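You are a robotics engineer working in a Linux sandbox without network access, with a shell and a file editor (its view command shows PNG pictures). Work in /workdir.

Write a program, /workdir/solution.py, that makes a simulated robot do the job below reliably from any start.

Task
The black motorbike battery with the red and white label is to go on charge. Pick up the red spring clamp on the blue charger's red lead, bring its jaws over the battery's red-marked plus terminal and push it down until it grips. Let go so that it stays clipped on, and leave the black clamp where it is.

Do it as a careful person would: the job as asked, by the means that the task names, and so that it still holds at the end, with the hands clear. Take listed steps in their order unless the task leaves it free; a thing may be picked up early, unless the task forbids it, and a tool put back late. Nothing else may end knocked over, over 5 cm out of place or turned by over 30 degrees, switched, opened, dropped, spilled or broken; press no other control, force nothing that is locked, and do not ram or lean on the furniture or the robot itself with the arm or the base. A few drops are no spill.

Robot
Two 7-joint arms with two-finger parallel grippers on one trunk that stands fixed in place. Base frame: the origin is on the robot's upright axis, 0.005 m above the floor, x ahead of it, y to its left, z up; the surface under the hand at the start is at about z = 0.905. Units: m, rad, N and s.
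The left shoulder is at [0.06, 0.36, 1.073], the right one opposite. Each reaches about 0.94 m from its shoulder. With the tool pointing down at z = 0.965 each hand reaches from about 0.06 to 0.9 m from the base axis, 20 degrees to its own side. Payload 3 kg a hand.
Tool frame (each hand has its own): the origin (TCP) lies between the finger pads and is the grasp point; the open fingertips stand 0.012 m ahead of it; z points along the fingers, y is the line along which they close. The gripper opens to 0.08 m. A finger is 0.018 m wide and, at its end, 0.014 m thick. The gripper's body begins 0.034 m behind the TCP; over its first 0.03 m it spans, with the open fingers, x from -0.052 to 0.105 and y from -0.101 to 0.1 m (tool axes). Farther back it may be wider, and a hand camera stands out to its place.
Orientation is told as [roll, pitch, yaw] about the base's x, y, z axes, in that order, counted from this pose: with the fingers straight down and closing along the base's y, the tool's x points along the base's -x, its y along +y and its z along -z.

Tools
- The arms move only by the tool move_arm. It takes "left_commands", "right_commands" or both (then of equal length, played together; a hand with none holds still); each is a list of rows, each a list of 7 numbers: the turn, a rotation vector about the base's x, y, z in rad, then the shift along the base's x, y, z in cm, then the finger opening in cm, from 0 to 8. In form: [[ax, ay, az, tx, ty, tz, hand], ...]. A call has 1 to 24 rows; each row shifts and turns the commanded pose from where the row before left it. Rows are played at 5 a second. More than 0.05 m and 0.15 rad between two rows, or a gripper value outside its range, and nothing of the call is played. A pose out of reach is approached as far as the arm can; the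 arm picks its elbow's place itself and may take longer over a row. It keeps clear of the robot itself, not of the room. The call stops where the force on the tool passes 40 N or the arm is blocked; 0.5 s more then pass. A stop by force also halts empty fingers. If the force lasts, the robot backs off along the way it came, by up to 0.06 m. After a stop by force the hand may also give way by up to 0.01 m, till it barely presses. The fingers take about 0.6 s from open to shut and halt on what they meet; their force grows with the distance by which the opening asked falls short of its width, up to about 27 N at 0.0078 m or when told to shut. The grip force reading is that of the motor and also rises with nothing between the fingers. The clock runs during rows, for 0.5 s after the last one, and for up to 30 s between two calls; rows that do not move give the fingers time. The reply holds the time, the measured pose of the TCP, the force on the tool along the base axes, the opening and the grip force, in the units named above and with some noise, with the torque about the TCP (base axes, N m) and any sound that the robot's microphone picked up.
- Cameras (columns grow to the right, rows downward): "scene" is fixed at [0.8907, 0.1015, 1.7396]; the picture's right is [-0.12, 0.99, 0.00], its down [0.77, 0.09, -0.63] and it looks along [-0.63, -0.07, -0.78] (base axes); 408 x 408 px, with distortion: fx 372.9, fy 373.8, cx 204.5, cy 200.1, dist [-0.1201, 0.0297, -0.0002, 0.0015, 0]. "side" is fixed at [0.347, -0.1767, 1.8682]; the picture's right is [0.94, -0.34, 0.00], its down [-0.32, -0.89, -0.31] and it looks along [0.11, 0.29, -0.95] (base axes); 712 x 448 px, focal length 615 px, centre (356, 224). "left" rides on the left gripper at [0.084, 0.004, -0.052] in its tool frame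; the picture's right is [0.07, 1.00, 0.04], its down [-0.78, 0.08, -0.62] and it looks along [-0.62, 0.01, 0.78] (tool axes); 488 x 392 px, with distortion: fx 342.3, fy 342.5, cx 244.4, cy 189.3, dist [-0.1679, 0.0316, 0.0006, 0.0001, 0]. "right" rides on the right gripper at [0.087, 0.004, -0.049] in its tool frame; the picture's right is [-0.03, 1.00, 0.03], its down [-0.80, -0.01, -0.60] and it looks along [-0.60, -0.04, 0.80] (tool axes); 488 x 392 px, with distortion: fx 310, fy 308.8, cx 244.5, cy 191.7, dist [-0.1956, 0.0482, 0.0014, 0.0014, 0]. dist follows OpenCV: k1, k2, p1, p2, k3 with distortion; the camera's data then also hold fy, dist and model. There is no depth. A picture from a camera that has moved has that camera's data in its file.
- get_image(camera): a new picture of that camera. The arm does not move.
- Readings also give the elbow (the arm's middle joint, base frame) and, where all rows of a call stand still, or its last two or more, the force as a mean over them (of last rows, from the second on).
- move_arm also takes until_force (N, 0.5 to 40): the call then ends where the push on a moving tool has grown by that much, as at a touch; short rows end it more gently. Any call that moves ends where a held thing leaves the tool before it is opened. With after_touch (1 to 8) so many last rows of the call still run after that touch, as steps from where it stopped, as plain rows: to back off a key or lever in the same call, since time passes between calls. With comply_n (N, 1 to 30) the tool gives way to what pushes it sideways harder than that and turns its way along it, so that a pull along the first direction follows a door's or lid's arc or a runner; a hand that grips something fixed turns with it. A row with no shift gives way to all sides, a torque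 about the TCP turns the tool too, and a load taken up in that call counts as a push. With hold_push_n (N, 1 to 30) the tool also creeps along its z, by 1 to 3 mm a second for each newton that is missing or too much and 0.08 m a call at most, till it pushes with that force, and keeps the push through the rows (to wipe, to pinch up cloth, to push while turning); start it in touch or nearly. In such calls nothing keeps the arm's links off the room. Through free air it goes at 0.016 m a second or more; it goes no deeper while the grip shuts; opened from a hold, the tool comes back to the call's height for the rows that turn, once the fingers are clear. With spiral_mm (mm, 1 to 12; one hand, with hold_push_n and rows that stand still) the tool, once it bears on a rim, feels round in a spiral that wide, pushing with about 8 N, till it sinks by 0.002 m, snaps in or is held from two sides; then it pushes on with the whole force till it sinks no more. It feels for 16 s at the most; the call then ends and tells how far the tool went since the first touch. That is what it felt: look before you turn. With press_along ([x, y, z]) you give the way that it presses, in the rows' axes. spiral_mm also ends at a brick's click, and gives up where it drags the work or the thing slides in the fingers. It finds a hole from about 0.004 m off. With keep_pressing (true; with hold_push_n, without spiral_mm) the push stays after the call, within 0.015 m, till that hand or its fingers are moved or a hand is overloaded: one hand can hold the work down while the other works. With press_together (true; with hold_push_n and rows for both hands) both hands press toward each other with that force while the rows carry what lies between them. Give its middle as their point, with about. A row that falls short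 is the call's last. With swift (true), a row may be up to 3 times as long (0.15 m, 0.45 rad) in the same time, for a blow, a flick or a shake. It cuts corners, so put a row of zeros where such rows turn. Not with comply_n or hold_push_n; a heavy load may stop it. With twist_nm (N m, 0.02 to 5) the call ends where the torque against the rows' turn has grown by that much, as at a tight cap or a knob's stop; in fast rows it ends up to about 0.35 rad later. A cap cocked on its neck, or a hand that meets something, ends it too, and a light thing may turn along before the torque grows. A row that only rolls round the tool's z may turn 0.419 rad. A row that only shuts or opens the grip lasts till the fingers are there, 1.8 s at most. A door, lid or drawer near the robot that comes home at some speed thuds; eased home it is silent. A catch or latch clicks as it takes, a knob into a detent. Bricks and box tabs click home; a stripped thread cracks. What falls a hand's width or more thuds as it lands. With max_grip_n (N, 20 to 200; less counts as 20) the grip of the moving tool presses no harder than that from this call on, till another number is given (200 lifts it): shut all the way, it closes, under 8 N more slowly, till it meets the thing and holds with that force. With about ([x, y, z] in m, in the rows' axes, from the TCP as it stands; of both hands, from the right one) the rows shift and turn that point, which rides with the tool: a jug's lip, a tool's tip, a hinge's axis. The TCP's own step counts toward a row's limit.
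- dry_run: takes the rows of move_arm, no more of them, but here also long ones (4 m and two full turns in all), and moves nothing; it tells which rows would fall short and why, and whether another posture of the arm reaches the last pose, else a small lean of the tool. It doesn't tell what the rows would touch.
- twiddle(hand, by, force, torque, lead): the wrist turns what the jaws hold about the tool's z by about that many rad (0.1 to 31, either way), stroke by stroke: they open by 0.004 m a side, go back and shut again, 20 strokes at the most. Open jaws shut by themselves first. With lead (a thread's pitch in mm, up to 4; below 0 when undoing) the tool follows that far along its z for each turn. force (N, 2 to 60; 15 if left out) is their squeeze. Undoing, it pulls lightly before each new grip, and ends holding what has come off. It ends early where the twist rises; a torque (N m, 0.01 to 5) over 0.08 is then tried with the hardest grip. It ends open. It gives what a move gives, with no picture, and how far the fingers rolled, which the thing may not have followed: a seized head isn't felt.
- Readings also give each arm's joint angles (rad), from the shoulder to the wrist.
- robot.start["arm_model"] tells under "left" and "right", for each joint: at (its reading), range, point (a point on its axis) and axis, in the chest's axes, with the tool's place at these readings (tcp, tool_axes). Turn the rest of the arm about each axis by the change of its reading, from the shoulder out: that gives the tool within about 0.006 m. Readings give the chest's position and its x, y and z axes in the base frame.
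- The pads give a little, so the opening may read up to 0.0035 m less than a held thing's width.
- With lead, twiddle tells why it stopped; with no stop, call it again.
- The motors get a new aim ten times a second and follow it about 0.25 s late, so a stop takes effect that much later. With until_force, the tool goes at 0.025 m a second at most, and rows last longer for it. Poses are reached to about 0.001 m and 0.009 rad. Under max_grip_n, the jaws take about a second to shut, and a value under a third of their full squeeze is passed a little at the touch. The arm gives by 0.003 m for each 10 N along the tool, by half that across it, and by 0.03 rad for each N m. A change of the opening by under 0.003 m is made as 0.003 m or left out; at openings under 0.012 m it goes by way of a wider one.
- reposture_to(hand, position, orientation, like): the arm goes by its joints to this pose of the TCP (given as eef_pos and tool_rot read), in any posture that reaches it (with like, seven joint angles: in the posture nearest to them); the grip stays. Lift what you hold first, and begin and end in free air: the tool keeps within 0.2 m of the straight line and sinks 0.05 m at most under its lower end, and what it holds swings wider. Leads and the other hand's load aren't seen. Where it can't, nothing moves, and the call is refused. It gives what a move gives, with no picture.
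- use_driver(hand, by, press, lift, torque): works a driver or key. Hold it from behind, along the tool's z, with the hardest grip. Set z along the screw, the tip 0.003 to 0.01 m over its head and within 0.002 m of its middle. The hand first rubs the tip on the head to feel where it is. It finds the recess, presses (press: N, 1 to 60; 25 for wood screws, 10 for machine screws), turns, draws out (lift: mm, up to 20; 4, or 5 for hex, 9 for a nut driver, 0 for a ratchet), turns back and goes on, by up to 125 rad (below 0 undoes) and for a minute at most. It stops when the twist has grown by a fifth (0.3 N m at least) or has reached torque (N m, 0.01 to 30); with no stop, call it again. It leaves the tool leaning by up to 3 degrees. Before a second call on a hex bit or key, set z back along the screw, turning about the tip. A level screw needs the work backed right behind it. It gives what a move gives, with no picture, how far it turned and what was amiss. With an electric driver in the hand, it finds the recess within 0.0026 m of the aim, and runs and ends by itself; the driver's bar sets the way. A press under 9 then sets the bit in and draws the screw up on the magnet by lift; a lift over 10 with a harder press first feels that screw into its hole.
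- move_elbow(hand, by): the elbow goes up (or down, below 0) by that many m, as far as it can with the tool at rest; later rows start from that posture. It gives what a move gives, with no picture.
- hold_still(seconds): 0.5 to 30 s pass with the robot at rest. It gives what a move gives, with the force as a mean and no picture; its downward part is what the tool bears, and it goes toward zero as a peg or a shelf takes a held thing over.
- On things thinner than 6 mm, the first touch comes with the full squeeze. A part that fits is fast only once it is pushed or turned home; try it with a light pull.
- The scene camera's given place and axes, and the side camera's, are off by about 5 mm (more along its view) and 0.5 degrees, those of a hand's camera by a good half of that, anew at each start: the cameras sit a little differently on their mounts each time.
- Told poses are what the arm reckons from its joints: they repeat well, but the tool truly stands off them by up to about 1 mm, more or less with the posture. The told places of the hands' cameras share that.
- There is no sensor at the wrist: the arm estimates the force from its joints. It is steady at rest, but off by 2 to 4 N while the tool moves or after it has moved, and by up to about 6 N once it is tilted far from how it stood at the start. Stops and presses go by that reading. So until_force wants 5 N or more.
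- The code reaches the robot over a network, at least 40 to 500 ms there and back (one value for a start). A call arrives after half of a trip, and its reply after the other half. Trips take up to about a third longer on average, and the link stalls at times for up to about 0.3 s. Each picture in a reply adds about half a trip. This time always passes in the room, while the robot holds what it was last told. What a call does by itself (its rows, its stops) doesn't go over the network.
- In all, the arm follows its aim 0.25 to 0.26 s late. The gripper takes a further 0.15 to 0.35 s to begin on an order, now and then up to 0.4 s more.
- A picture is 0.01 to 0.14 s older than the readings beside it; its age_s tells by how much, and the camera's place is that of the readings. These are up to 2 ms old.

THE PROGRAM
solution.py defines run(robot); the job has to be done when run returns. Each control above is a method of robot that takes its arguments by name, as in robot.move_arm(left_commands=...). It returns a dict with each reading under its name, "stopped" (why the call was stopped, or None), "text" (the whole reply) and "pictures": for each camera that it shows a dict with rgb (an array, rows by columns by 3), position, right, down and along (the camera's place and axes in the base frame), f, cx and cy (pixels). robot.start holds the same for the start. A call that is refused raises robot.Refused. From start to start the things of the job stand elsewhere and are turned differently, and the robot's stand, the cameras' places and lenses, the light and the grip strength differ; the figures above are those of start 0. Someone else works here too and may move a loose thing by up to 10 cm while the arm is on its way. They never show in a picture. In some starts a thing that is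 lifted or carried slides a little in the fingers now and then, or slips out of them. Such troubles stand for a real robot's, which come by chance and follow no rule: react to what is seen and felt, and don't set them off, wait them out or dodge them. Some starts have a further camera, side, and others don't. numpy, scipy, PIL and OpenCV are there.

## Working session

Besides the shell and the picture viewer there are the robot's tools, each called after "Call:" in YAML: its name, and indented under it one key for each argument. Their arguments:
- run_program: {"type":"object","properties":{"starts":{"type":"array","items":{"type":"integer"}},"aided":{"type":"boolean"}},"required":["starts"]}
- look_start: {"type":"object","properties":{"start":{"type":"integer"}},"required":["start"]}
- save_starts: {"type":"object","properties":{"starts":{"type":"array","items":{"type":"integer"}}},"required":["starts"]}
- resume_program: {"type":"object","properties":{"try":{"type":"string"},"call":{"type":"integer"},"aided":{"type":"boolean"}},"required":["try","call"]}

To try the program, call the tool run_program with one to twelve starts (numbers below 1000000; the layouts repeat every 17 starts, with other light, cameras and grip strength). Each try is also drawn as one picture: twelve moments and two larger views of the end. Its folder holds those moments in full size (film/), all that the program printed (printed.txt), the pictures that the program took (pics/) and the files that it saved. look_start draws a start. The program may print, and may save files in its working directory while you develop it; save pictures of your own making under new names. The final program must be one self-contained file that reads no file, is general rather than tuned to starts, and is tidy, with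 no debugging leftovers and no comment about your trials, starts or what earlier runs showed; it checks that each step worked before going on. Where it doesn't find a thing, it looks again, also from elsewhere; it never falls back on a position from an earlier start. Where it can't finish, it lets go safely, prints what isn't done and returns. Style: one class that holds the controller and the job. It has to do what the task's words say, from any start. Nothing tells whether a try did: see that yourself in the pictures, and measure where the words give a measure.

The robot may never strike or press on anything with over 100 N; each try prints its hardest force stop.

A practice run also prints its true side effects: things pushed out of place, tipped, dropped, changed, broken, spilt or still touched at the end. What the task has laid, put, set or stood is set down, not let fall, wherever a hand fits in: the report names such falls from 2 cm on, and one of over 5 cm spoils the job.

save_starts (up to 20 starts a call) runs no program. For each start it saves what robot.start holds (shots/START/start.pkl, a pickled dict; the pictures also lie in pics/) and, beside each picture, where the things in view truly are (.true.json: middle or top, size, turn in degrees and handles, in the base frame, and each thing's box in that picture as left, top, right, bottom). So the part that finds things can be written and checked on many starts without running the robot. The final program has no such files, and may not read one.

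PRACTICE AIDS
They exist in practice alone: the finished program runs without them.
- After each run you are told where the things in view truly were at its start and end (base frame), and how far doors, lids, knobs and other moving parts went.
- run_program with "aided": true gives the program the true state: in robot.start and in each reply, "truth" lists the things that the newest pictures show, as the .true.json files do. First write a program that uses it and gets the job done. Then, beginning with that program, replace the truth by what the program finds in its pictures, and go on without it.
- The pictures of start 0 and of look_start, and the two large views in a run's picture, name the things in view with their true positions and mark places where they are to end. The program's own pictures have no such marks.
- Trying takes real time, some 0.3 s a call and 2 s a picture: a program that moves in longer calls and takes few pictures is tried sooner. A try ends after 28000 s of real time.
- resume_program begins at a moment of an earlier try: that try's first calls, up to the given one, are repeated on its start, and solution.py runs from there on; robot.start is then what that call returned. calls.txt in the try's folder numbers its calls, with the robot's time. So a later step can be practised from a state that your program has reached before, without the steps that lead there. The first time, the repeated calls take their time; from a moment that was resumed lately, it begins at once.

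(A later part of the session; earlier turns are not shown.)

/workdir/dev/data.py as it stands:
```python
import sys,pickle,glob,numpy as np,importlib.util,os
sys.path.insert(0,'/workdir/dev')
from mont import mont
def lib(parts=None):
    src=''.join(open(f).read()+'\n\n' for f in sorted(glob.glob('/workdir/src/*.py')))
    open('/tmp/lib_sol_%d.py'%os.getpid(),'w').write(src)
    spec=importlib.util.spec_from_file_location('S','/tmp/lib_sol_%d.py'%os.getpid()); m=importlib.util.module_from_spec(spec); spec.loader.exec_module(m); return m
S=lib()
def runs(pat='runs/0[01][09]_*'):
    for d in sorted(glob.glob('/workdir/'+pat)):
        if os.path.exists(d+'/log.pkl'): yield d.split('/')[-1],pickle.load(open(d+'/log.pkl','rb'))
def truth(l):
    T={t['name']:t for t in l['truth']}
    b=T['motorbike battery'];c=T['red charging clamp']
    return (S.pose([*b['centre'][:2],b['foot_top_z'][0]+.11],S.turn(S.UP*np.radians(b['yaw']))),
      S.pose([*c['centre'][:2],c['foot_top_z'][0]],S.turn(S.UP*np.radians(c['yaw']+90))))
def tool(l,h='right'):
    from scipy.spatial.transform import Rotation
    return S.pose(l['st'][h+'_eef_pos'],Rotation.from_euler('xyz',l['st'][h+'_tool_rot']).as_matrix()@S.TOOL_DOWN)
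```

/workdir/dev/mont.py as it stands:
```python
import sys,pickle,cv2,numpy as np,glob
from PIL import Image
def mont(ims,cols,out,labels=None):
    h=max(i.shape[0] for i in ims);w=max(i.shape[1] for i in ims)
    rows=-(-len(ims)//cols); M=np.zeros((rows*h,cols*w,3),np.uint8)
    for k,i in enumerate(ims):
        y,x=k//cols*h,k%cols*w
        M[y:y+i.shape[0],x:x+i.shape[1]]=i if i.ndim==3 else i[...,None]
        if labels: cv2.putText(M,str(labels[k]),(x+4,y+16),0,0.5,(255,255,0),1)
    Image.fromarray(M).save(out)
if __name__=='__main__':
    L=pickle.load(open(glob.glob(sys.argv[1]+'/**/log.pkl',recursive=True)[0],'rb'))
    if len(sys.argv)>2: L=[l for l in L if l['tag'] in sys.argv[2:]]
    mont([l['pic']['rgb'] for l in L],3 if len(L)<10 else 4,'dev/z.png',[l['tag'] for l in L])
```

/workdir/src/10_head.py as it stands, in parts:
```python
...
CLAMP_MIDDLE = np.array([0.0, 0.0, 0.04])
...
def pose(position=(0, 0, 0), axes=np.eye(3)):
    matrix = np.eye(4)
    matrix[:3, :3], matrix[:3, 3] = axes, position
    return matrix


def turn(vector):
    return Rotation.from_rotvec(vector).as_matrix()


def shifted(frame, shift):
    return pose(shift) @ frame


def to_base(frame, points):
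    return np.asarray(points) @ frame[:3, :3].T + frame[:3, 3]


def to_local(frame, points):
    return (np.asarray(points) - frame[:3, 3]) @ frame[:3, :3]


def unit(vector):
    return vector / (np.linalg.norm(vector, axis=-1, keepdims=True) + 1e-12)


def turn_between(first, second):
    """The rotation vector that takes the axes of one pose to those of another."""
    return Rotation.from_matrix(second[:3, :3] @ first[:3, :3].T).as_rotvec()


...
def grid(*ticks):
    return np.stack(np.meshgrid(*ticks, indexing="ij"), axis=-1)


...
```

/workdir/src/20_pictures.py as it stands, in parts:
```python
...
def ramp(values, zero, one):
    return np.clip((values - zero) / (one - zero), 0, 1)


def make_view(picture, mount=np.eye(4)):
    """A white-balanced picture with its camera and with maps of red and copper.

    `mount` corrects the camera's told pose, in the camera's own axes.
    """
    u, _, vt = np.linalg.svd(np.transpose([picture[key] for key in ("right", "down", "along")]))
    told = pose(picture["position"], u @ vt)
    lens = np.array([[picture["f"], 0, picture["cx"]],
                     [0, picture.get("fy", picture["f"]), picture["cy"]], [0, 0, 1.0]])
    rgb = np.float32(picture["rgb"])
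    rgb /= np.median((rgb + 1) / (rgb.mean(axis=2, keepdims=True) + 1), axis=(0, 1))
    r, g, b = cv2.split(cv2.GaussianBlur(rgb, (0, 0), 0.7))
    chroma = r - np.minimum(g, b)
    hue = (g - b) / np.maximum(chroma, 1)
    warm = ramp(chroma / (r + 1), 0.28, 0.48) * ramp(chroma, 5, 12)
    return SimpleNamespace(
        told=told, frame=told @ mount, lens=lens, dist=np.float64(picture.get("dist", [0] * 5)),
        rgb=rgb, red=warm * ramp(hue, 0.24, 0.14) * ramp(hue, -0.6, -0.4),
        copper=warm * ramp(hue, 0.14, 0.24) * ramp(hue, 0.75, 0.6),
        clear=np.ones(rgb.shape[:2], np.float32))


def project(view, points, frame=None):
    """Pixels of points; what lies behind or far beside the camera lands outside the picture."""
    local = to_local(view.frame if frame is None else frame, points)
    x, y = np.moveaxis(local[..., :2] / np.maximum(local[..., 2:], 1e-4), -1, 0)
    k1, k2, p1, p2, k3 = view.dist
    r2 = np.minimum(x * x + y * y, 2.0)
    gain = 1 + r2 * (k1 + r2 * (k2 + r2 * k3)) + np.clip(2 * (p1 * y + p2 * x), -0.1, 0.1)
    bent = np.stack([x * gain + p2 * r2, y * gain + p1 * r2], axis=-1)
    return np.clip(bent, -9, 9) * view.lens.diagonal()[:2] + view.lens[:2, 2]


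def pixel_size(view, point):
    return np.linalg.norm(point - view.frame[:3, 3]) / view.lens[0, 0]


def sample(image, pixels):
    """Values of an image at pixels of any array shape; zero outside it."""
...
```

View /workdir/dev/z.png

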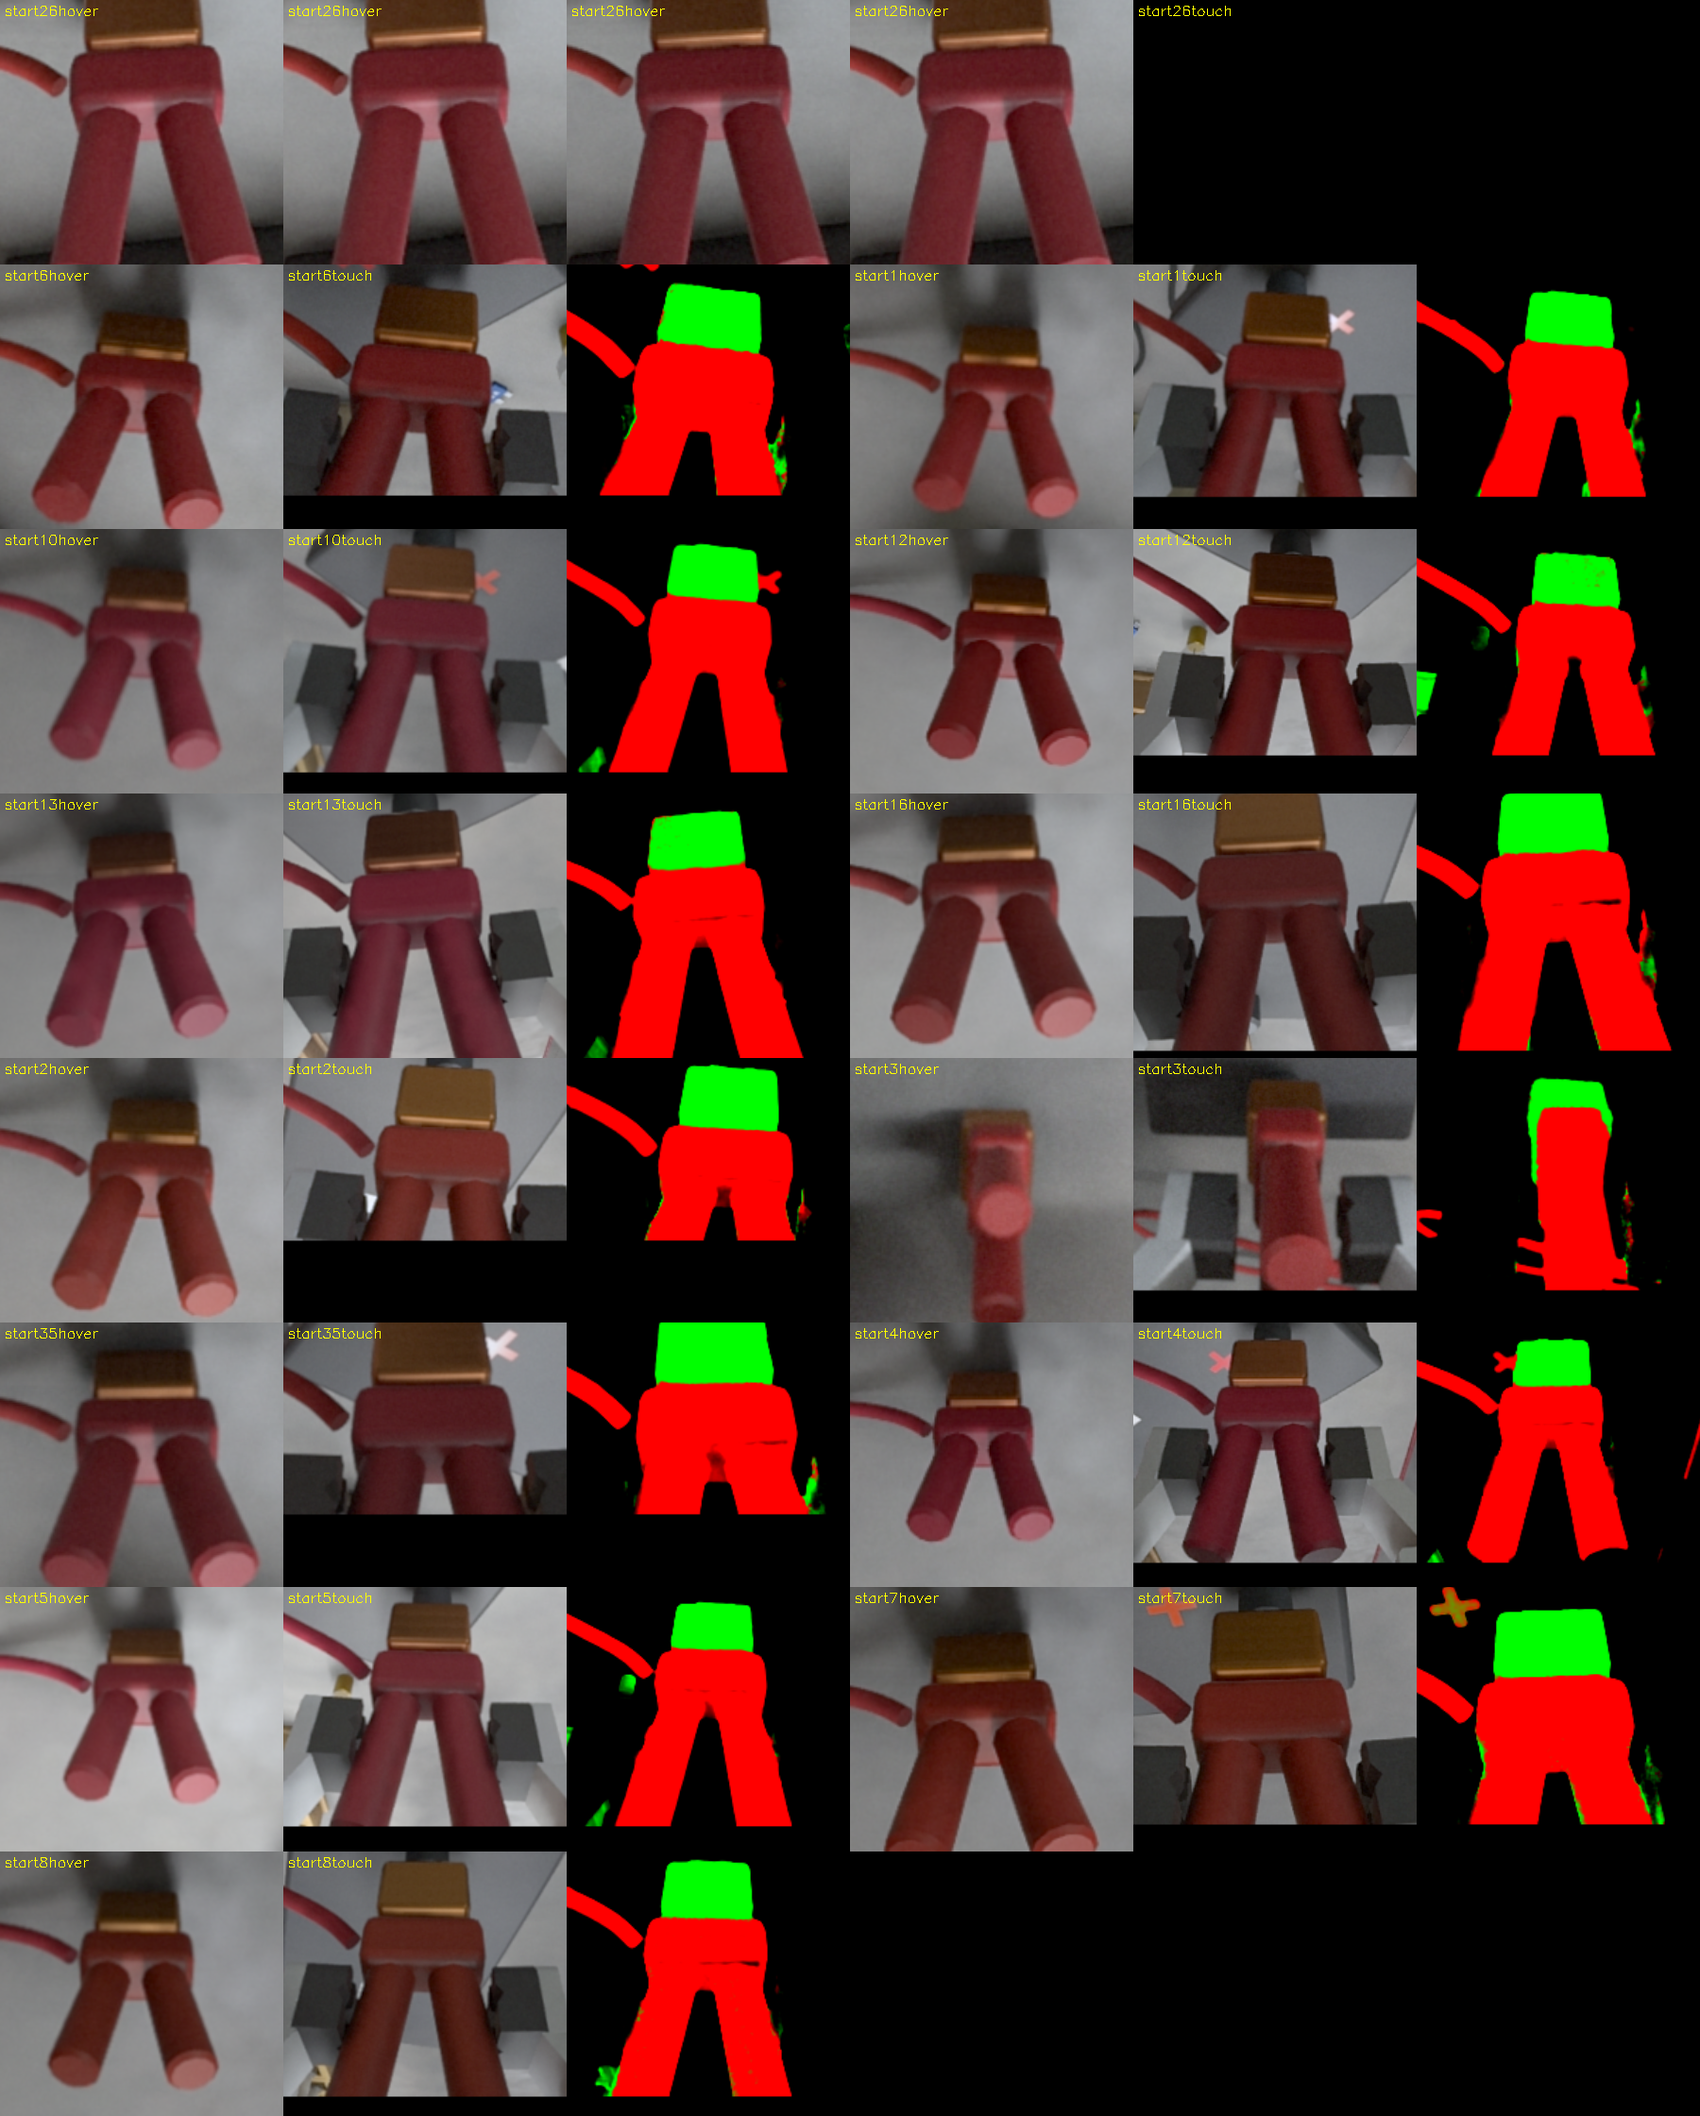

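```bash
cd /workdir && python3 - <<'E'
s=open('src/20_pictures.py').read()
a=s.index('    r, g, b = cv2.split'); b=s.index('def project')
s=s[:a]+'''    r, g, b = cv2.split(cv2.GaussianBlur(rgb, (0, 0), 0.8))
    chroma = r - np.minimum(g, b)
    hue = np.clip((g - b) / np.maximum(chroma, 1), -1, 1)
    warm = ramp(chroma / (r + 1), 0.28, 0.46) * ramp(chroma, 5, 12) * ramp(abs(hue), 0.8, 0.65)
    return SimpleNamespace(
        told=told, frame=told @ mount, lens=lens, dist=np.float64(picture.get("dist", [0] * 5)),
        rgb=rgb, chroma=chroma, hue=hue, warm=warm, red=warm * ramp(hue, 0.28, 0.18),
        clear=np.ones_like(warm))


'''+s[b:]
s=s.replace('''with maps of red and copper.
''','''with maps of its colours.

    `hue` runs from purple (-1) over red (0) to yellow (1); `warm` marks red and copper alike.''')
open('src/20_pictures.py','w').write(s)
E
cat > src/40_clamp.py <<'E'
# ---------------------------------------------------------------- the clamp

def rounded_box(half_x, half_y, bottom, top, radius):
    ball = unit(grid(*[[-1, -0.01, 0.01, 1]] * 3).reshape(-1, 3))
    corner = np.where(ball > 0, [half_x, half_y, top], [-half_x, -half_y, bottom])
    return corner + radius * (ball - np.sign(ball))


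def handle(root, lean, length, radius, bevel):
    angle = np.linspace(0, 2 * np.pi, 20, endpoint=False)
    rings = [np.column_stack([r * np.cos(angle), r * np.sin(angle), np.full(len(angle), z)])
             for r, z in ((radius, 0), (radius, length - bevel), (radius - bevel, length))]
    return to_base(pose(root, turn([0, lean, 0])), np.vstack(rings))


HANDLE = handle([0.0065, 0, 0.028], 0.17, 0.0365, 0.006, 0.001)
CLAMP_PARTS = {"jaws": rounded_box(0.0115, 0.0095, 0.0, 0.018, 0.002),
               "body": rounded_box(0.014, 0.008, 0.018, 0.030, 0.002),
               "handle": HANDLE, "other handle": HANDLE * [-1, 1, 1]}


def part_outline(view, clamp, part):
    """Evenly spaced points of a convex part on its outline, with the outline's sides."""
    pixels = project(view, to_base(clamp, part))
    ring = cv2.convexHull(np.float32(pixels), returnPoints=False)[:, 0]
    ring = np.append(ring, ring[0])
    sides = np.diff(pixels[ring], axis=0)
    normals = unit(sides[:, ::-1] * [1, -1])
    along = np.append(0, np.cumsum(np.linalg.norm(sides, axis=1) + 1e-9))
    at = np.linspace(0, along[-1], 80, endpoint=False)
    points = np.column_stack([np.interp(at, along, column) for column in part[ring].T])
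    return SimpleNamespace(points=points, outward=normals[np.searchsorted(along, at, "right") - 1],
                           normals=normals, limits=np.sum(normals * pixels[ring[:-1]], axis=1))


def clamp_edges(view, clamp):
    """Where the clamp should show an edge: points on it, outward directions and kinds.

    Kind 0 borders on the background, 1 leads from red to copper and -1 from copper to red.
    """
    outlines = {name: part_outline(view, clamp, part) for name, part in CLAMP_PARTS.items()}
    from_above = to_local(clamp, view.frame[:3, 3])[2] > CLAMP_PARTS["body"][:, 2].min()
    front, back = ("body", "jaws") if from_above else ("jaws", "body")
    edges = []
    for name, own in outlines.items():
        pixels = project(view, to_base(clamp, own.points))
        beyond = pixels + np.reshape([0.5, 3.0], (2, 1, 1)) * own.outward
        over = {key: (beyond @ other.normals.T < other.limits).all(axis=-1)
                for key, other in outlines.items() if key != name}
        border = over.pop(back) if name == front else np.zeros(beyond.shape[:2], bool)
        keep = (~np.any(list(over.values()), axis=(0, 1)) & (border[0] == border[1])
                & (sample(view.clear, beyond).min(axis=0) > 0.9))
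        kinds = border[0] * (1 if from_above else -1)
        edges.append((own.points[keep], own.outward[keep], kinds[keep]))
    return [np.concatenate(column) for column in zip(*edges)]


def match_edges(view, clamp, reach):
    """For the clamp's expected edges, how many pixels farther out they are seen, and if so."""
    points, outward, kinds = clamp_edges(view, clamp)
    reach = max(reach / pixel_size(view, to_base(clamp, CLAMP_MIDDLE)), 2.5)
    steps = np.arange(-reach - 5, reach + 5, 0.25)
    lines = project(view, to_base(clamp, points))[:, None] + steps[:, None] * outward[:, None]
    chroma, hue, warm = (sample(image, lines) for image in (view.chroma, view.hue, view.warm))
    warm_inside, warm_outside = np.roll(warm, 8, axis=1), np.roll(warm, -16, axis=1)
    fall, rise = (ndimage.gaussian_filter1d(line, 2, axis=1, order=1) for line in (-chroma, hue))
    strength = np.where(kinds[:, None] == 0, fall / (chroma.max(axis=1, keepdims=True) + 10),
                        rise * kinds[:, None] * 3)
    fitting = (warm_inside > 0.4) & ((warm_outside > 0.7) == (kinds[:, None] != 0))
    peak = strength == ndimage.maximum_filter1d(strength, 5, axis=1)
    score = strength * (fitting & peak & (abs(steps) < reach)) * (1 - 0.6 * abs(steps) / reach)
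    return points, outward, steps[score.argmax(axis=1)], score.max(axis=1) > 0.012


def fit_clamp(views, guess, slack, axes=np.eye(3), reaches=(0.008, 0.005, 0.003, 0.002, 0.001, 0.001)):
    """Fit the clamp's outline to pictures; `slack` allows shifts and turns along given axes.

    `quality` is the share of the outline in sight that lies on an edge of the right colours.
    """
    def moved(x):
        middle = to_base(guess, CLAMP_MIDDLE)
        return pose(middle + axes @ x[:3], turn(axes @ x[3:])) @ shifted(guess, -middle)

    x = np.zeros(6)
    for reach in reaches:
        normal, pull = np.diag(np.power(slack, -2.0)), -x * np.power(slack, -2.0)
        nudged = [moved(x + nudge) for nudge in np.vstack([np.zeros(6), 1e-5 * np.eye(6)])]
        hits = []
        for view in views:
            points, outward, off, seen = match_edges(view, nudged[0], reach)
            pixels = project(view, [to_base(clamp, points) for clamp in nudged])
            slope = np.sum((pixels[1:] - pixels[0]) * outward, axis=-1) / 1e-5
            spread = max(1.0, 0.4 * reach / pixel_size(view, to_base(guess, CLAMP_MIDDLE)))
            weight = 0.5 * seen / (1 + (off / spread) ** 2)
            normal += slope * weight @ slope.T
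            pull += slope * weight @ off
            hits.append(seen & (abs(off) < 1.5))
        x = x + np.linalg.solve(normal, pull)
    hits = np.concatenate(hits)
    return SimpleNamespace(pose=moved(x), quality=hits.sum() / max(len(hits), 60))
E
cat > dev/show.py <<'E'
from data import *
import cv2
def overlay(v,C,size=300,span=.085,S=S):
    c=S.project(v,S.to_base(C,[0,0,.033])); k=size/(span/S.pixel_size(v,S.to_base(C,[0,0,.033])))
    M=np.array([[k,0,size/2-c[0]*k],[0,k,size/2-c[1]*k]])
    im=np.ascontiguousarray((255*np.clip(cv2.warpAffine(v.rgb,M,(size,size))/255,0,1)**.7).astype('u1'))
    p,o,off,seen=S.match_edges(v,C,.001)
    for q,f,s in zip(S.project(v,S.to_base(C,p))@M[:,:2].T+M[:,2],off,seen):
        cv2.circle(im,(int(round(q[0])),int(round(q[1]))),1,(0,255,0) if s and abs(f)<1.5 else (0,160,255),-1)
    return im
E
cat > dev/t6.py <<'E'
from show import *
import time
np.set_printoptions(precision=2,suppress=True,linewidth=200)
ims=[];lab=[]
for n,L in list(runs('runs/010*'))[::2]:
    D={l['tag']:l for l in L}
    V=[S.make_view(D[t]['pic']) for t in('above','hover','pre')]; B,C=truth(D['pre'])
    t=time.time(); f=S.fit_clamp(V,C,[.02,.02,.02,.02,.02,1]); f=S.fit_clamp(V,f.pose,[.02,.02,.02,.2,.2,1])
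    print(n,(f.pose-C)[:3,3]*1e3,np.degrees(S.turn_between(C,f.pose)),round(f.quality,2),round(time.time()-t,2))
    ims+=[overlay(v,f.pose) for v in V]
mont(ims,6,'dev/z.png')
E
python3 dev/t6.py
```

```text
010_start1 [-1.08  4.09  1.72] [-0.66 -0.3  -0.25] 0.87 0.08
010_start12 [-4.21 -3.34  4.51] [-0.64 -0.02  0.83] 0.89 0.08
010_start16 [ 0.34 -3.79  2.89] [-0.79 -0.09 -0.76] 0.76 0.09
010_start3 [ 1.39  1.25 -0.45] [-0.57  0.65 -0.23] 0.66 0.08
010_start4 [ 3.31  2.89 -6.01] [-0.57 -0.21 -0.23] 0.86 0.08
010_start7 [ 1.34 -0.66  9.65] [-0.95 -0.01  0.53] 0.75 0.09
```

View /workdir/dev/z.png

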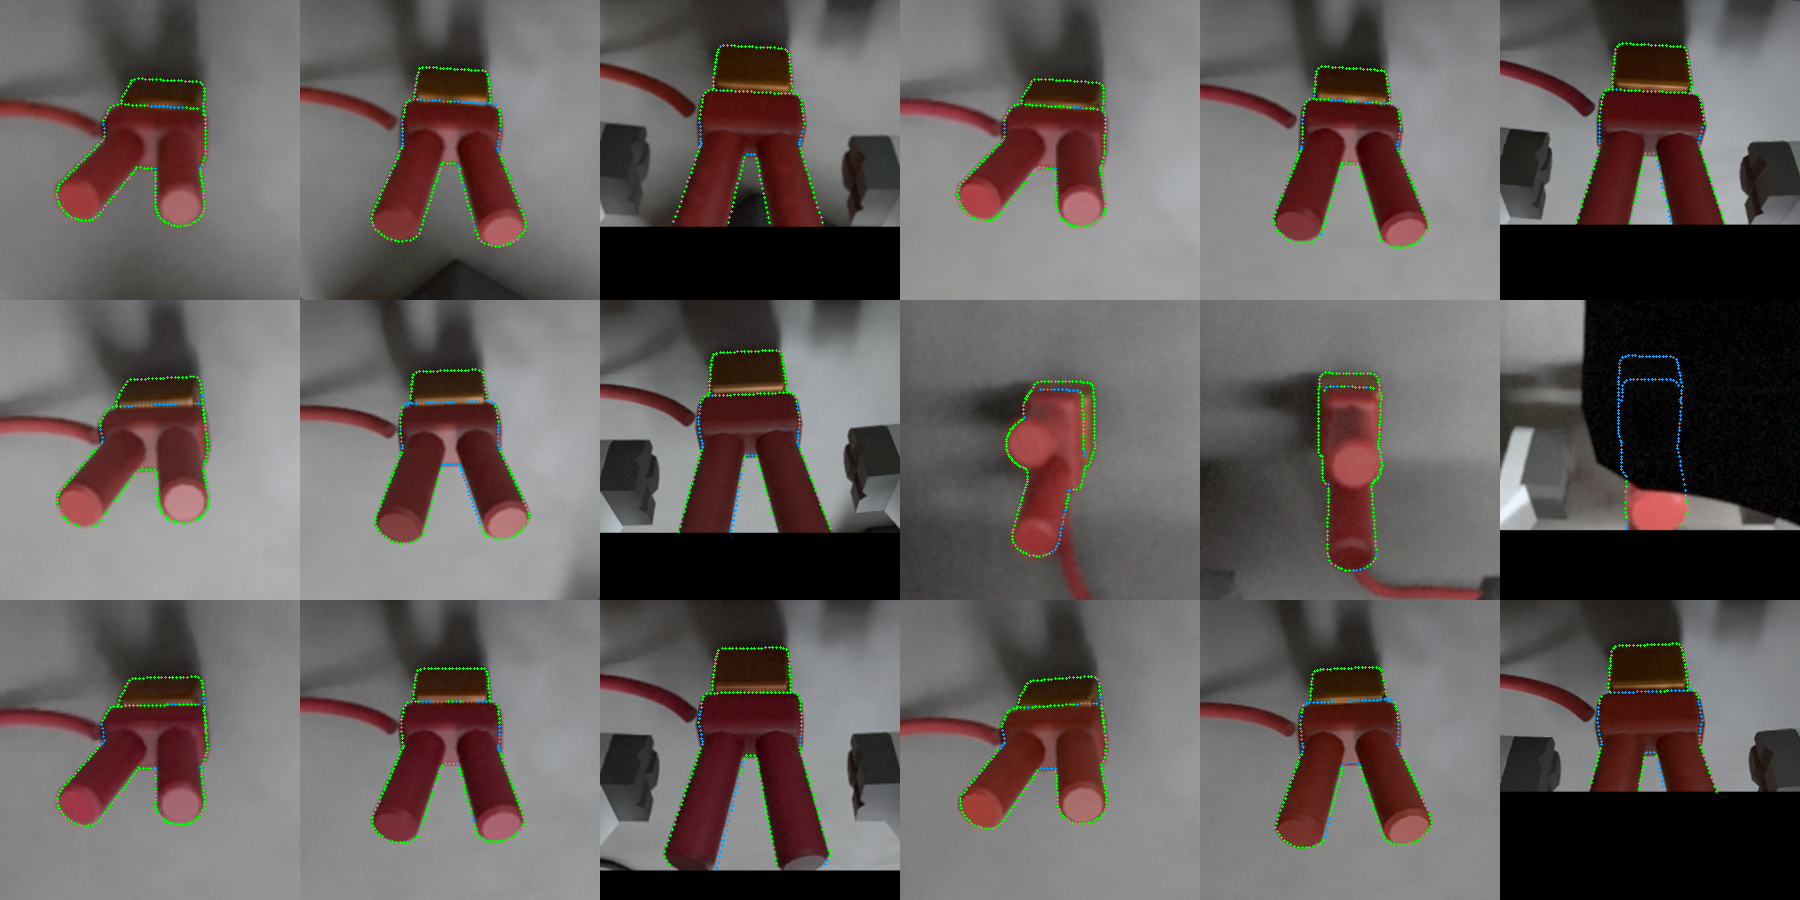

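```bash
cd /workdir && python3 - <<'E'
import sys; sys.path.insert(0,'dev')
from data import *
for n,L in runs('runs/00[2-7]*'):
    print(n,[(l['tag'],l.get('cam')) if l.get('cam')!='right' else l['tag'] for l in L], L[0].keys())
E
```

```text
002_start0 ['c25', 'c16', 'c11', 'c11y', 'c11yy', 'c07yy', 't14', 't07', 't03', 't03y'] dict_keys(['tag', 'cam', 'pic', 'truth', 'st'])
003_start0 ['pre', 'held', 'up', 'over', 'over2', 'in', ('in', 'scene'), 'end', 'end2'] dict_keys(['tag', 'cam', 'pic', 'truth', 'st'])
004_start0 ['s0_0.07', 's0_0.06', 's0_0.05', 's0_0.04', 's0_0.034', 's90_0.07', 's90_0.06', 's90_0.05', 's90_0.04', 's90_0.034'] dict_keys(['tag', 'cam', 'pic', 'truth', 'st'])
005_start0 ['look', 'up', 'over2', 'in', 'end', 'end2'] dict_keys(['tag', 'cam', 'pic', 'truth', 'st'])
005_start3 ['look', 'up', 'over2', 'in', 'end', 'end2'] dict_keys(['tag', 'cam', 'pic', 'truth', 'st'])
006_start0 [('hand0', 'left'), ('hand90', 'left'), ('hand90b', 'left'), 'look'] dict_keys(['tag', 'cam', 'pic', 'truth', 'st'])
007_start0 ['look'] dict_keys(['tag', 'cam', 'pic', 'truth', 'st'])
```

```bash
cd /workdir && cat > dev/shape.py <<'E'
from show import *
from scipy.optimize import least_squares
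np.set_printoptions(precision=2,suppress=True,linewidth=200)
names='jx jy jtop jr bx by b0 b1 br hx lean len r bev jtx jty btx bty'.split()
p=np.array([11.5,9.5,18,2,14,8,18,30,2,6.5,17,36.5,6,1,0,0,0,0.])
slack=np.array([2]*14+[float(sys.argv[1])]*4); p0=p.copy()
def parts(p):
    q=p*1e-3; h=S.handle([q[9],0,.028],q[10]*10,q[11],q[12],q[13])
    j=S.rounded_box(q[0],q[1],0,q[2],q[3]); b=S.rounded_box(*q[4:9])
    j[:,:2]+=np.sign(j[:,:2])*(j[:,2:]>.009)*q[14:16]; b[:,:2]+=np.sign(b[:,:2])*(b[:,2:]>.024)*q[16:18]
    return {'jaws':j,'body':b,'handle':h,'other handle':h*[-1,1,1]}
G=[]
for n,L in runs('runs/0*'):
    D={l['tag']:l for l in L if l['cam']=='right'}
    sets=[]
    if n.startswith('010'): sets=[('above','hover','pre') if n!='010_start3' else ('above','hover')]
    if n=='010_start3': sets+=[('pressed','end')]
    if n.startswith('003'): sets=[('in','end','end2')]
    if n.startswith('005'): sets=[('in','end','end2')]
    if n.startswith('002'): sets=[('c16','c11')]
    for s in sets:
        V=[S.make_view(D[t]['pic']) for t in s]; C=truth(D[s[0]])[1]
        f=S.fit_clamp(V,C,[.02,.02,.02,.001,.001,1]); print(n,s,round(f.quality,2))
        if f.quality>.55: G.append([V,f.pose,3 if not n.startswith('010') or n=='010_start3' else 1])
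def und(v,q): return cv2.undistortPointsIter(q.reshape(-1,1,2),v.lens,v.dist,None,None,(3,50,1e-9))[:,0]*v.lens[0,0]
def sd(v,C,part,q):
    l=S.to_local(v.frame,S.to_base(C,part)); px=l[:,:2]/l[:,2:]*v.lens[0,0]
    from scipy.spatial import ConvexHull
    e=ConvexHull(px).equations; return (q@e[:,:2].T+e[:,2]).max(1)
for it in range(7):
    S.CLAMP_PARTS.update(parts(p)); H=np.diag(1/slack**2); g=-(p-p0)/slack**2; R=[];Q=[]
    for grp in G:
        V,C,w0=grp; f=S.fit_clamp(V,C,[.02,.02,.02,.0002,.0002,1],reaches=(.002,.001,.001)); grp[1]=C=f.pose; Q.append(f.quality)
        Js=[];rs=[]
        for v in V:
            pts,o,off,seen=S.match_edges(v,C,.0015)
            q=und(v,(S.project(v,S.to_base(C,pts))+o*off[:,None])[seen]); q0=und(v,S.project(v,S.to_base(C,pts))[seen])
            lab=np.argmin([abs(sd(v,C,pt,q0)) for pt in parts(p).values()],0)
            def res(p,x):
                Cx=C@S.pose(x[:3]*1e-3,S.turn(x[3:]*1e-2)); return np.array([sd(v,Cx,pt,q) for pt in parts(p).values()])[lab,np.arange(len(q))]
            r=res(p,np.zeros(6)); J=[(res(p+.02*e,np.zeros(6))-r)/.02 for e in np.eye(len(p))]+[(res(p,.02*e)-r)/.02 for e in np.eye(6)]
            Js.append(np.array(J).T); rs.append(r)
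        J=np.vstack(Js); r=np.concatenate(rs); w=w0*.2/(1+r**2); A=J.T*w@J; b=-J.T*w@r; k=len(p)
        A[k:,k:]+=np.diag([0,0,0,1/.2**2,1/.2**2,0]); X=np.linalg.solve(A[k:,k:],np.c_[A[k:,:k],b[k:]])
        H+=A[:k,:k]-A[:k,k:]@X[:,:k]; g+=b[:k]-A[:k,k:]@X[:,k]; R.append(r)
    p=p+np.linalg.solve(H,g); print(it,np.median(abs(np.concatenate(R))).round(3),np.mean(Q).round(3),' '.join('%s=%.2f'%z for z in zip(names,p)))
S.CLAMP_PARTS.update(parts(p))
mont([overlay(v,C,450) for V,C,_ in G[:6] for v in V[:2]],4,'dev/z.png')
E
python3 dev/shape.py 2
```

```text
002_start0 ('c16', 'c11') 0.96
003_start0 ('in', 'end', 'end2') 0.36
005_start0 ('in', 'end', 'end2') 0.8
005_start3 ('in', 'end', 'end2') 0.57
010_start1 ('above', 'hover', 'pre') 0.85
010_start10 ('above', 'hover', 'pre') 0.77
010_start12 ('above', 'hover', 'pre') 0.9
010_start13 ('above', 'hover', 'pre') 0.85
010_start16 ('above', 'hover', 'pre') 0.73
010_start2 ('above', 'hover', 'pre') 0.72
010_start3 ('above', 'hover') 0.85
010_start3 ('pressed', 'end') 0.89
010_start35 ('above', 'hover', 'pre') 0.73
010_start4 ('above', 'hover', 'pre') 0.87
010_start5 ('above', 'hover', 'pre') 0.87
010_start7 ('above', 'hover', 'pre') 0.77
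010_start8 ('above', 'hover', 'pre') 0.82
0 0.752 0.808 jx=11.55 jy=9.69 jtop=18.11 jr=1.88 bx=14.34 by=7.89 b0=17.93 b1=31.22 br=2.69 hx=6.61 lean=16.93 len=37.21 r=5.79 bev=1.18 jtx=0.07 jty=-0.15 btx=0.20 bty=-0.01
1 0.389 0.907 jx=11.58 jy=9.74 jtop=18.04 jr=1.74 bx=14.49 by=7.78 b0=17.80 b1=31.62 br=2.83 hx=6.61 lean=16.98 len=37.42 r=5.73 bev=1.32 jtx=0.05 jty=-0.18 btx=0.17 bty=0.04
2 0.308 0.916 jx=11.60 jy=9.73 jtop=18.03 jr=1.70 bx=14.54 by=7.70 b0=17.76 b1=31.75 br=2.83 hx=6.60 lean=17.00 len=37.51 r=5.71 bev=1.36 jtx=0.03 jty=-0.17 btx=0.14 bty=0.09
3 0.294 0.92 jx=11.60 jy=9.72 jtop=17.99 jr=1.68 bx=14.57 by=7.63 b0=17.71 b1=31.78 br=2.80 hx=6.60 lean=17.00 len=37.55 r=5.70 bev=1.38 jtx=0.03 jty=-0.15 btx=0.12 bty=0.14
4 0.293 0.919 jx=11.60 jy=9.70 jtop=17.94 jr=1.64 bx=14.58 by=7.57 b0=17.66 b1=31.78 br=2.78 hx=6.60 lean=16.99 len=37.50 r=5.70 bev=1.32 jtx=0.02 jty=-0.12 btx=0.10 bty=0.20
5 0.285 0.917 jx=11.60 jy=9.70 jtop=17.92 jr=1.63 bx=14.59 by=7.55 b0=17.62 b1=31.77 br=2.78 hx=6.60 lean=16.99 len=37.50 r=5.70 bev=1.32 jtx=0.02 jty=-0.12 btx=0.09 bty=0.23
6 0.285 0.917 jx=11.61 jy=9.69 jtop=17.93 jr=1.62 bx=14.60 by=7.53 b0=17.61 b1=31.77 br=2.77 hx=6.60 lean=16.98 len=37.48 r=5.70 bev=1.30 jtx=0.01 jty=-0.12 btx=0.09 bty=0.25
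```

View /workdir/dev/z.png

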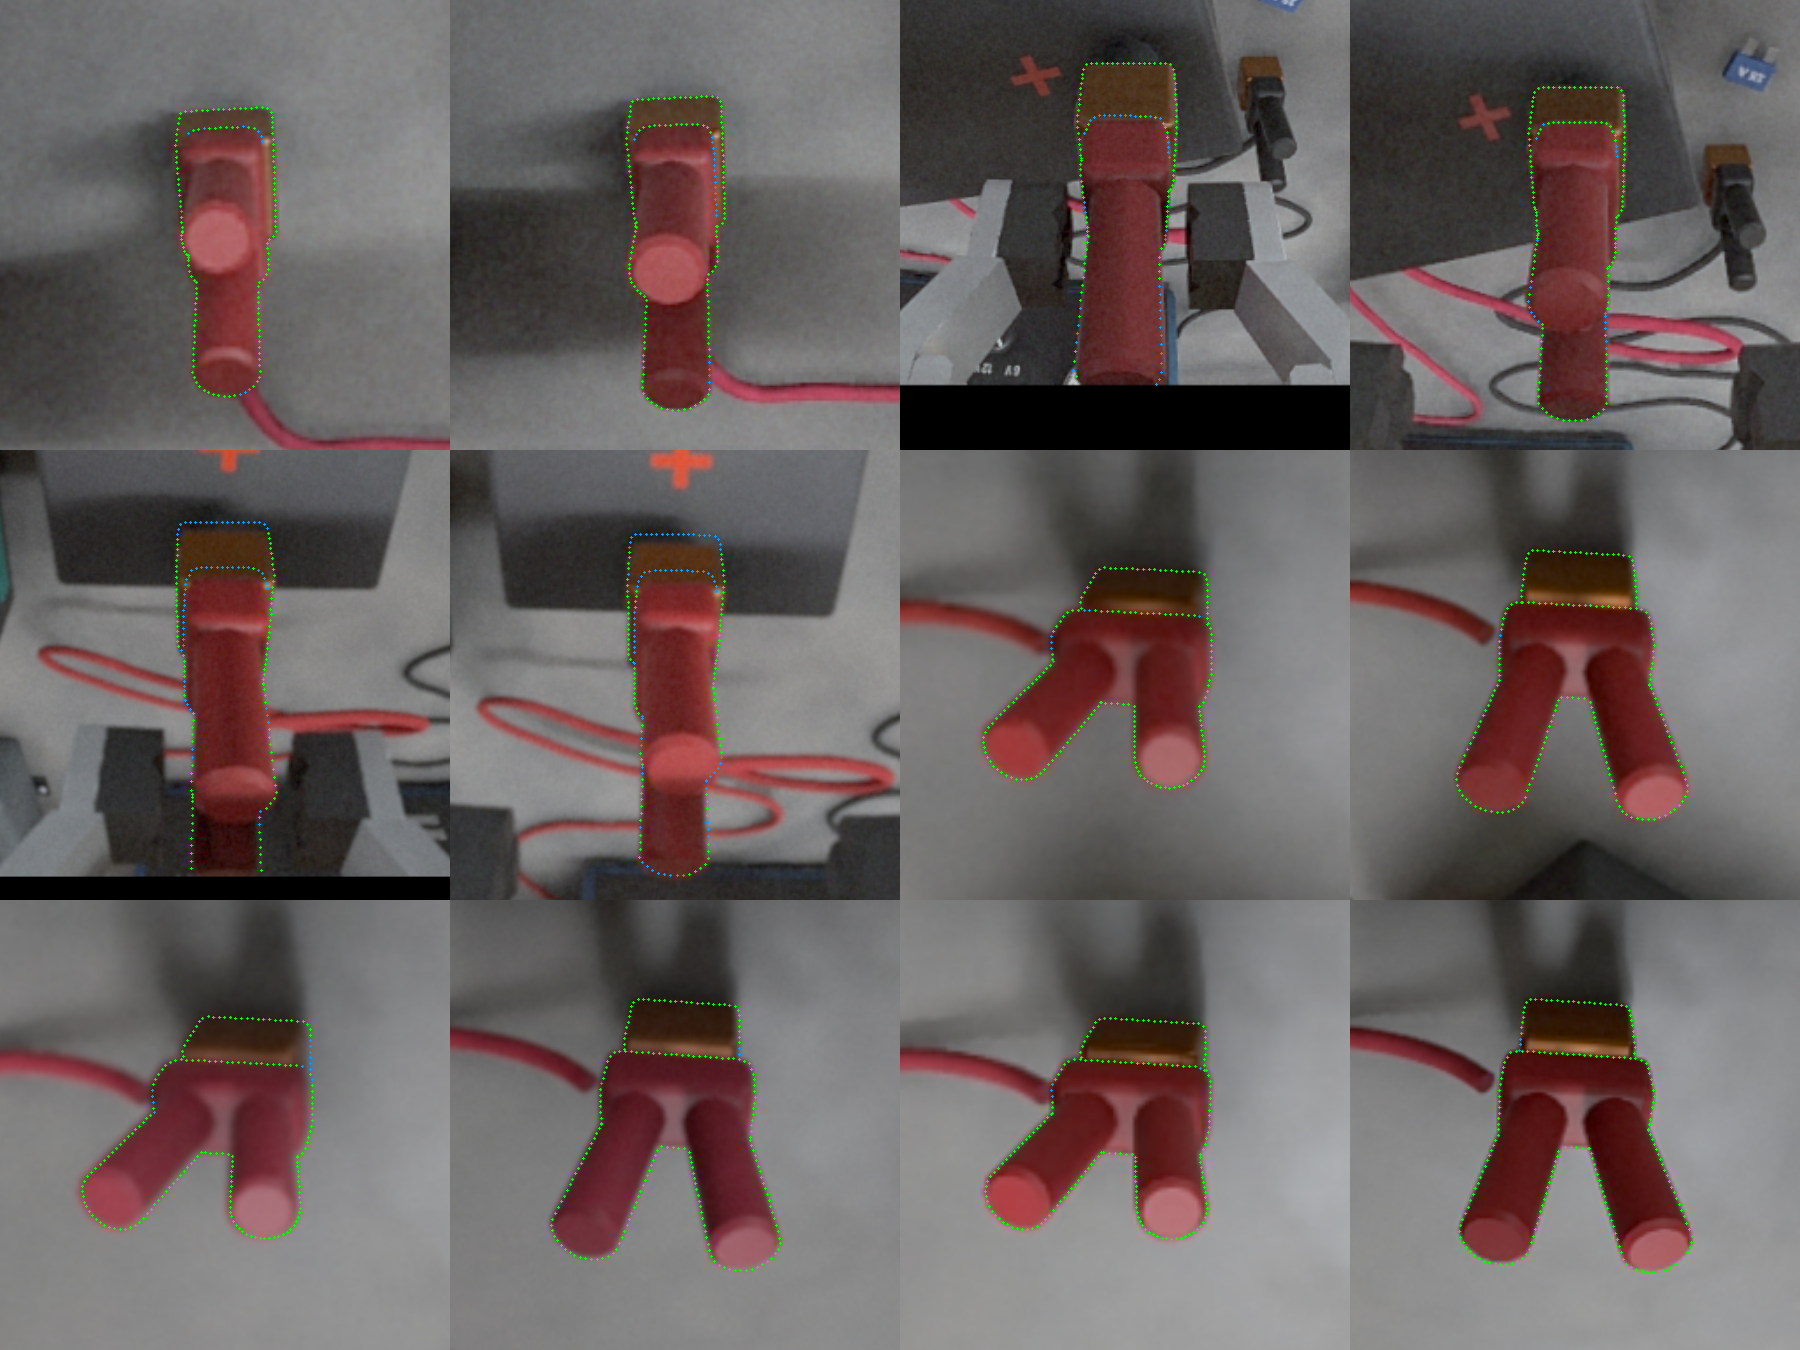

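```bash
cd /workdir && cat > dev/variants.py <<'E'
from data import *
from scipy import ndimage
import cv2,os
MODE=os.environ.get('MODE','')
def match_edges(view, clamp, reach):
    points, outward, kinds = S.clamp_edges(view, clamp)
    reach = max(reach / S.pixel_size(view, S.to_base(clamp, S.CLAMP_MIDDLE)), 2.5)
    steps = np.arange(-reach - 5, reach + 5, 0.25)
    lines = S.project(view, S.to_base(clamp, points))[:, None] + steps[:, None] * outward[:, None]
    chroma, hue, warm, rgb = (S.sample(image, lines) for image in (view.chroma, view.hue, view.warm, view.rgb))
    warm_inside, warm_outside = np.roll(warm, 8, axis=1), np.roll(warm, -16, axis=1)
    if 'lin' in MODE: rgb=100*(rgb/100)**2.2
    D=lambda l:ndimage.gaussian_filter1d(l, 3, axis=1, order=1)
    rise=D(hue)
    if 'chroma' in MODE:
        chroma=rgb[...,0]-rgb[...,1:].min(-1); fall=D(-chroma)/(chroma.max(axis=1, keepdims=True) + 10)
    else:
        g=np.linalg.norm(D(rgb),axis=-1); fall=g/(g.max(axis=1,keepdims=True)+1)*.08*(D(-chroma)/(chroma.max(axis=1, keepdims=True) + 10)>.008)
    strength = np.where(kinds[:, None] == 0, fall, rise * kinds[:, None] * 3)
    fitting = (warm_inside > 0.4) & ((warm_outside > 0.7) == (kinds[:, None] != 0))
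    peak = strength == ndimage.maximum_filter1d(strength, 5, axis=1)
    score = strength * (fitting & peak & (abs(steps) < reach)) * (1 - 0.6 * abs(steps) / reach)
    return points, outward, steps[score.argmax(axis=1)], score.max(axis=1) > 0.012
if MODE: S.match_edges=match_edges
def inhand():
    E=[]
    for n,L in runs('runs/010*'):
        D={l['tag']:l for l in L}; C=truth(D['pre'])[1]
        V=[S.make_view(D[t]['pic']) for t in('above','hover','pre')[:2 if n=='010_start3' else 3]]
        C=S.fit_clamp(V,C,[.02,.02,.02,.003,.003,1]).pose; H=np.linalg.inv(tool(D['pre']))@C; e=[]
        for t in('lifted','bat0','bat1','over','touch'):
            T=tool(D[t]); v=S.make_view(D[t]['pic']); 
            f=S.fit_clamp([v],T@H,[.01,.005,.01,.01,.2,.01],T[:3,:3],reaches=(.003,.002,.001,.001)); Hn=np.linalg.inv(T)@f.pose
            e.append([*(v.frame[:3,:3].T@(f.pose-T@H)[:3,3]*1e3),*np.degrees(S.turn_between(H,Hn)),f.quality])
        E.append(e)
    E=np.array(E); print('within',E.std(1).mean(0),'bias',E.mean((0,1)),'between',E.mean(1).std(0),'max',abs(E).max((0,1)),'minq',E[...,-1].min())
E
sed -i 's/^from show import \*/from show import *\nimport variants/; s/if f.quality>.55/if f.quality>.55 and n!="005_start3"/; s/; print(n,s,round(f.quality,2))//' dev/shape.py
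sed -i 's/^p=np.array(.*/p=np.array([11.8,9.8,18,1.7,14.8,7.8,17.8,31.8,2.8,6.6,17,37.5,5.85,1.3,0,0,0,0.])/; s/range(7)/range(4)/' dev/shape.py
echo "variants.inhand()" >> dev/shape.py
for m in chroma chromalin; do (MODE=$m OMP_NUM_THREADS=1 python3 dev/shape.py .001 | tail -2 | sed "s/^/$m /") & done; wait;  for m in grad gradlin; do (MODE=$m OMP_NUM_THREADS=1 python3 dev/shape.py .001 | tail -2 | sed "s/^/$m /") & done; wait
```

```text
chromalin 3 0.408 0.753 jx=12.12 jy=9.63 jtop=16.19 jr=1.31 bx=15.21 by=7.94 b0=17.34 b1=31.65 br=3.01 hx=6.63 lean=17.57 len=37.13 r=6.18 bev=1.81 jtx=0.00 jty=-0.00 btx=-0.00 bty=0.00
chromalin within [0.17 0.27 0.43 0.08 0.52 0.05 0.05] bias [ 0.29 -0.43  0.55  0.1   1.28  0.12  0.66] between [0.45 0.41 0.76 0.21 0.66 0.09 0.11] max [1.34 1.59 2.47 0.59 3.44 0.35 0.89] minq 0.3937007874015748
chroma 3 0.281 0.93 jx=11.63 jy=9.70 jtop=17.44 jr=1.53 bx=14.72 by=7.76 b0=17.70 b1=31.87 br=2.94 hx=6.61 lean=17.04 len=37.25 r=5.74 bev=1.19 jtx=0.00 jty=-0.00 btx=0.00 bty=0.00
chroma within [0.17 0.23 0.3  0.06 0.19 0.04 0.03] bias [ 0.28  0.16  0.7   0.08 -0.12  0.02  0.88] between [0.47 0.27 0.54 0.23 0.56 0.13 0.05] max [1.19 1.36 1.91 0.67 1.78 0.53 0.97] minq 0.6900584795321637
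grad 3 0.266 0.931 jx=11.72 jy=9.84 jtop=18.01 jr=1.82 bx=14.80 by=7.82 b0=17.91 b1=31.86 br=2.90 hx=6.60 lean=17.15 len=37.61 r=5.81 bev=1.48 jtx=0.00 jty=0.00 btx=-0.00 bty=0.00
grad within [0.17 0.23 0.29 0.06 0.19 0.05 0.03] bias [ 0.22  0.    0.22  0.17 -0.07 -0.05  0.9 ] between [0.45 0.27 0.4  0.21 0.5  0.12 0.05] max [1.1  1.2  1.17 0.84 1.39 0.31 0.98] minq 0.7209302325581395
gradlin 3 0.271 0.848 jx=11.89 jy=9.81 jtop=17.70 jr=1.69 bx=14.95 by=7.88 b0=17.89 b1=31.89 br=2.97 hx=6.57 lean=17.27 len=37.31 r=5.93 bev=1.25 jtx=0.00 jty=-0.00 btx=-0.00 bty=0.00
gradlin within [0.17 0.22 0.25 0.06 0.23 0.04 0.03] bias [ 0.23 -0.01  0.21  0.16  0.02 -0.02  0.86] between [0.45 0.28 0.54 0.22 0.58 0.14 0.05] max [1.11 0.96 1.54 0.84 1.9  0.3  0.96] minq 0.7176470588235294
```

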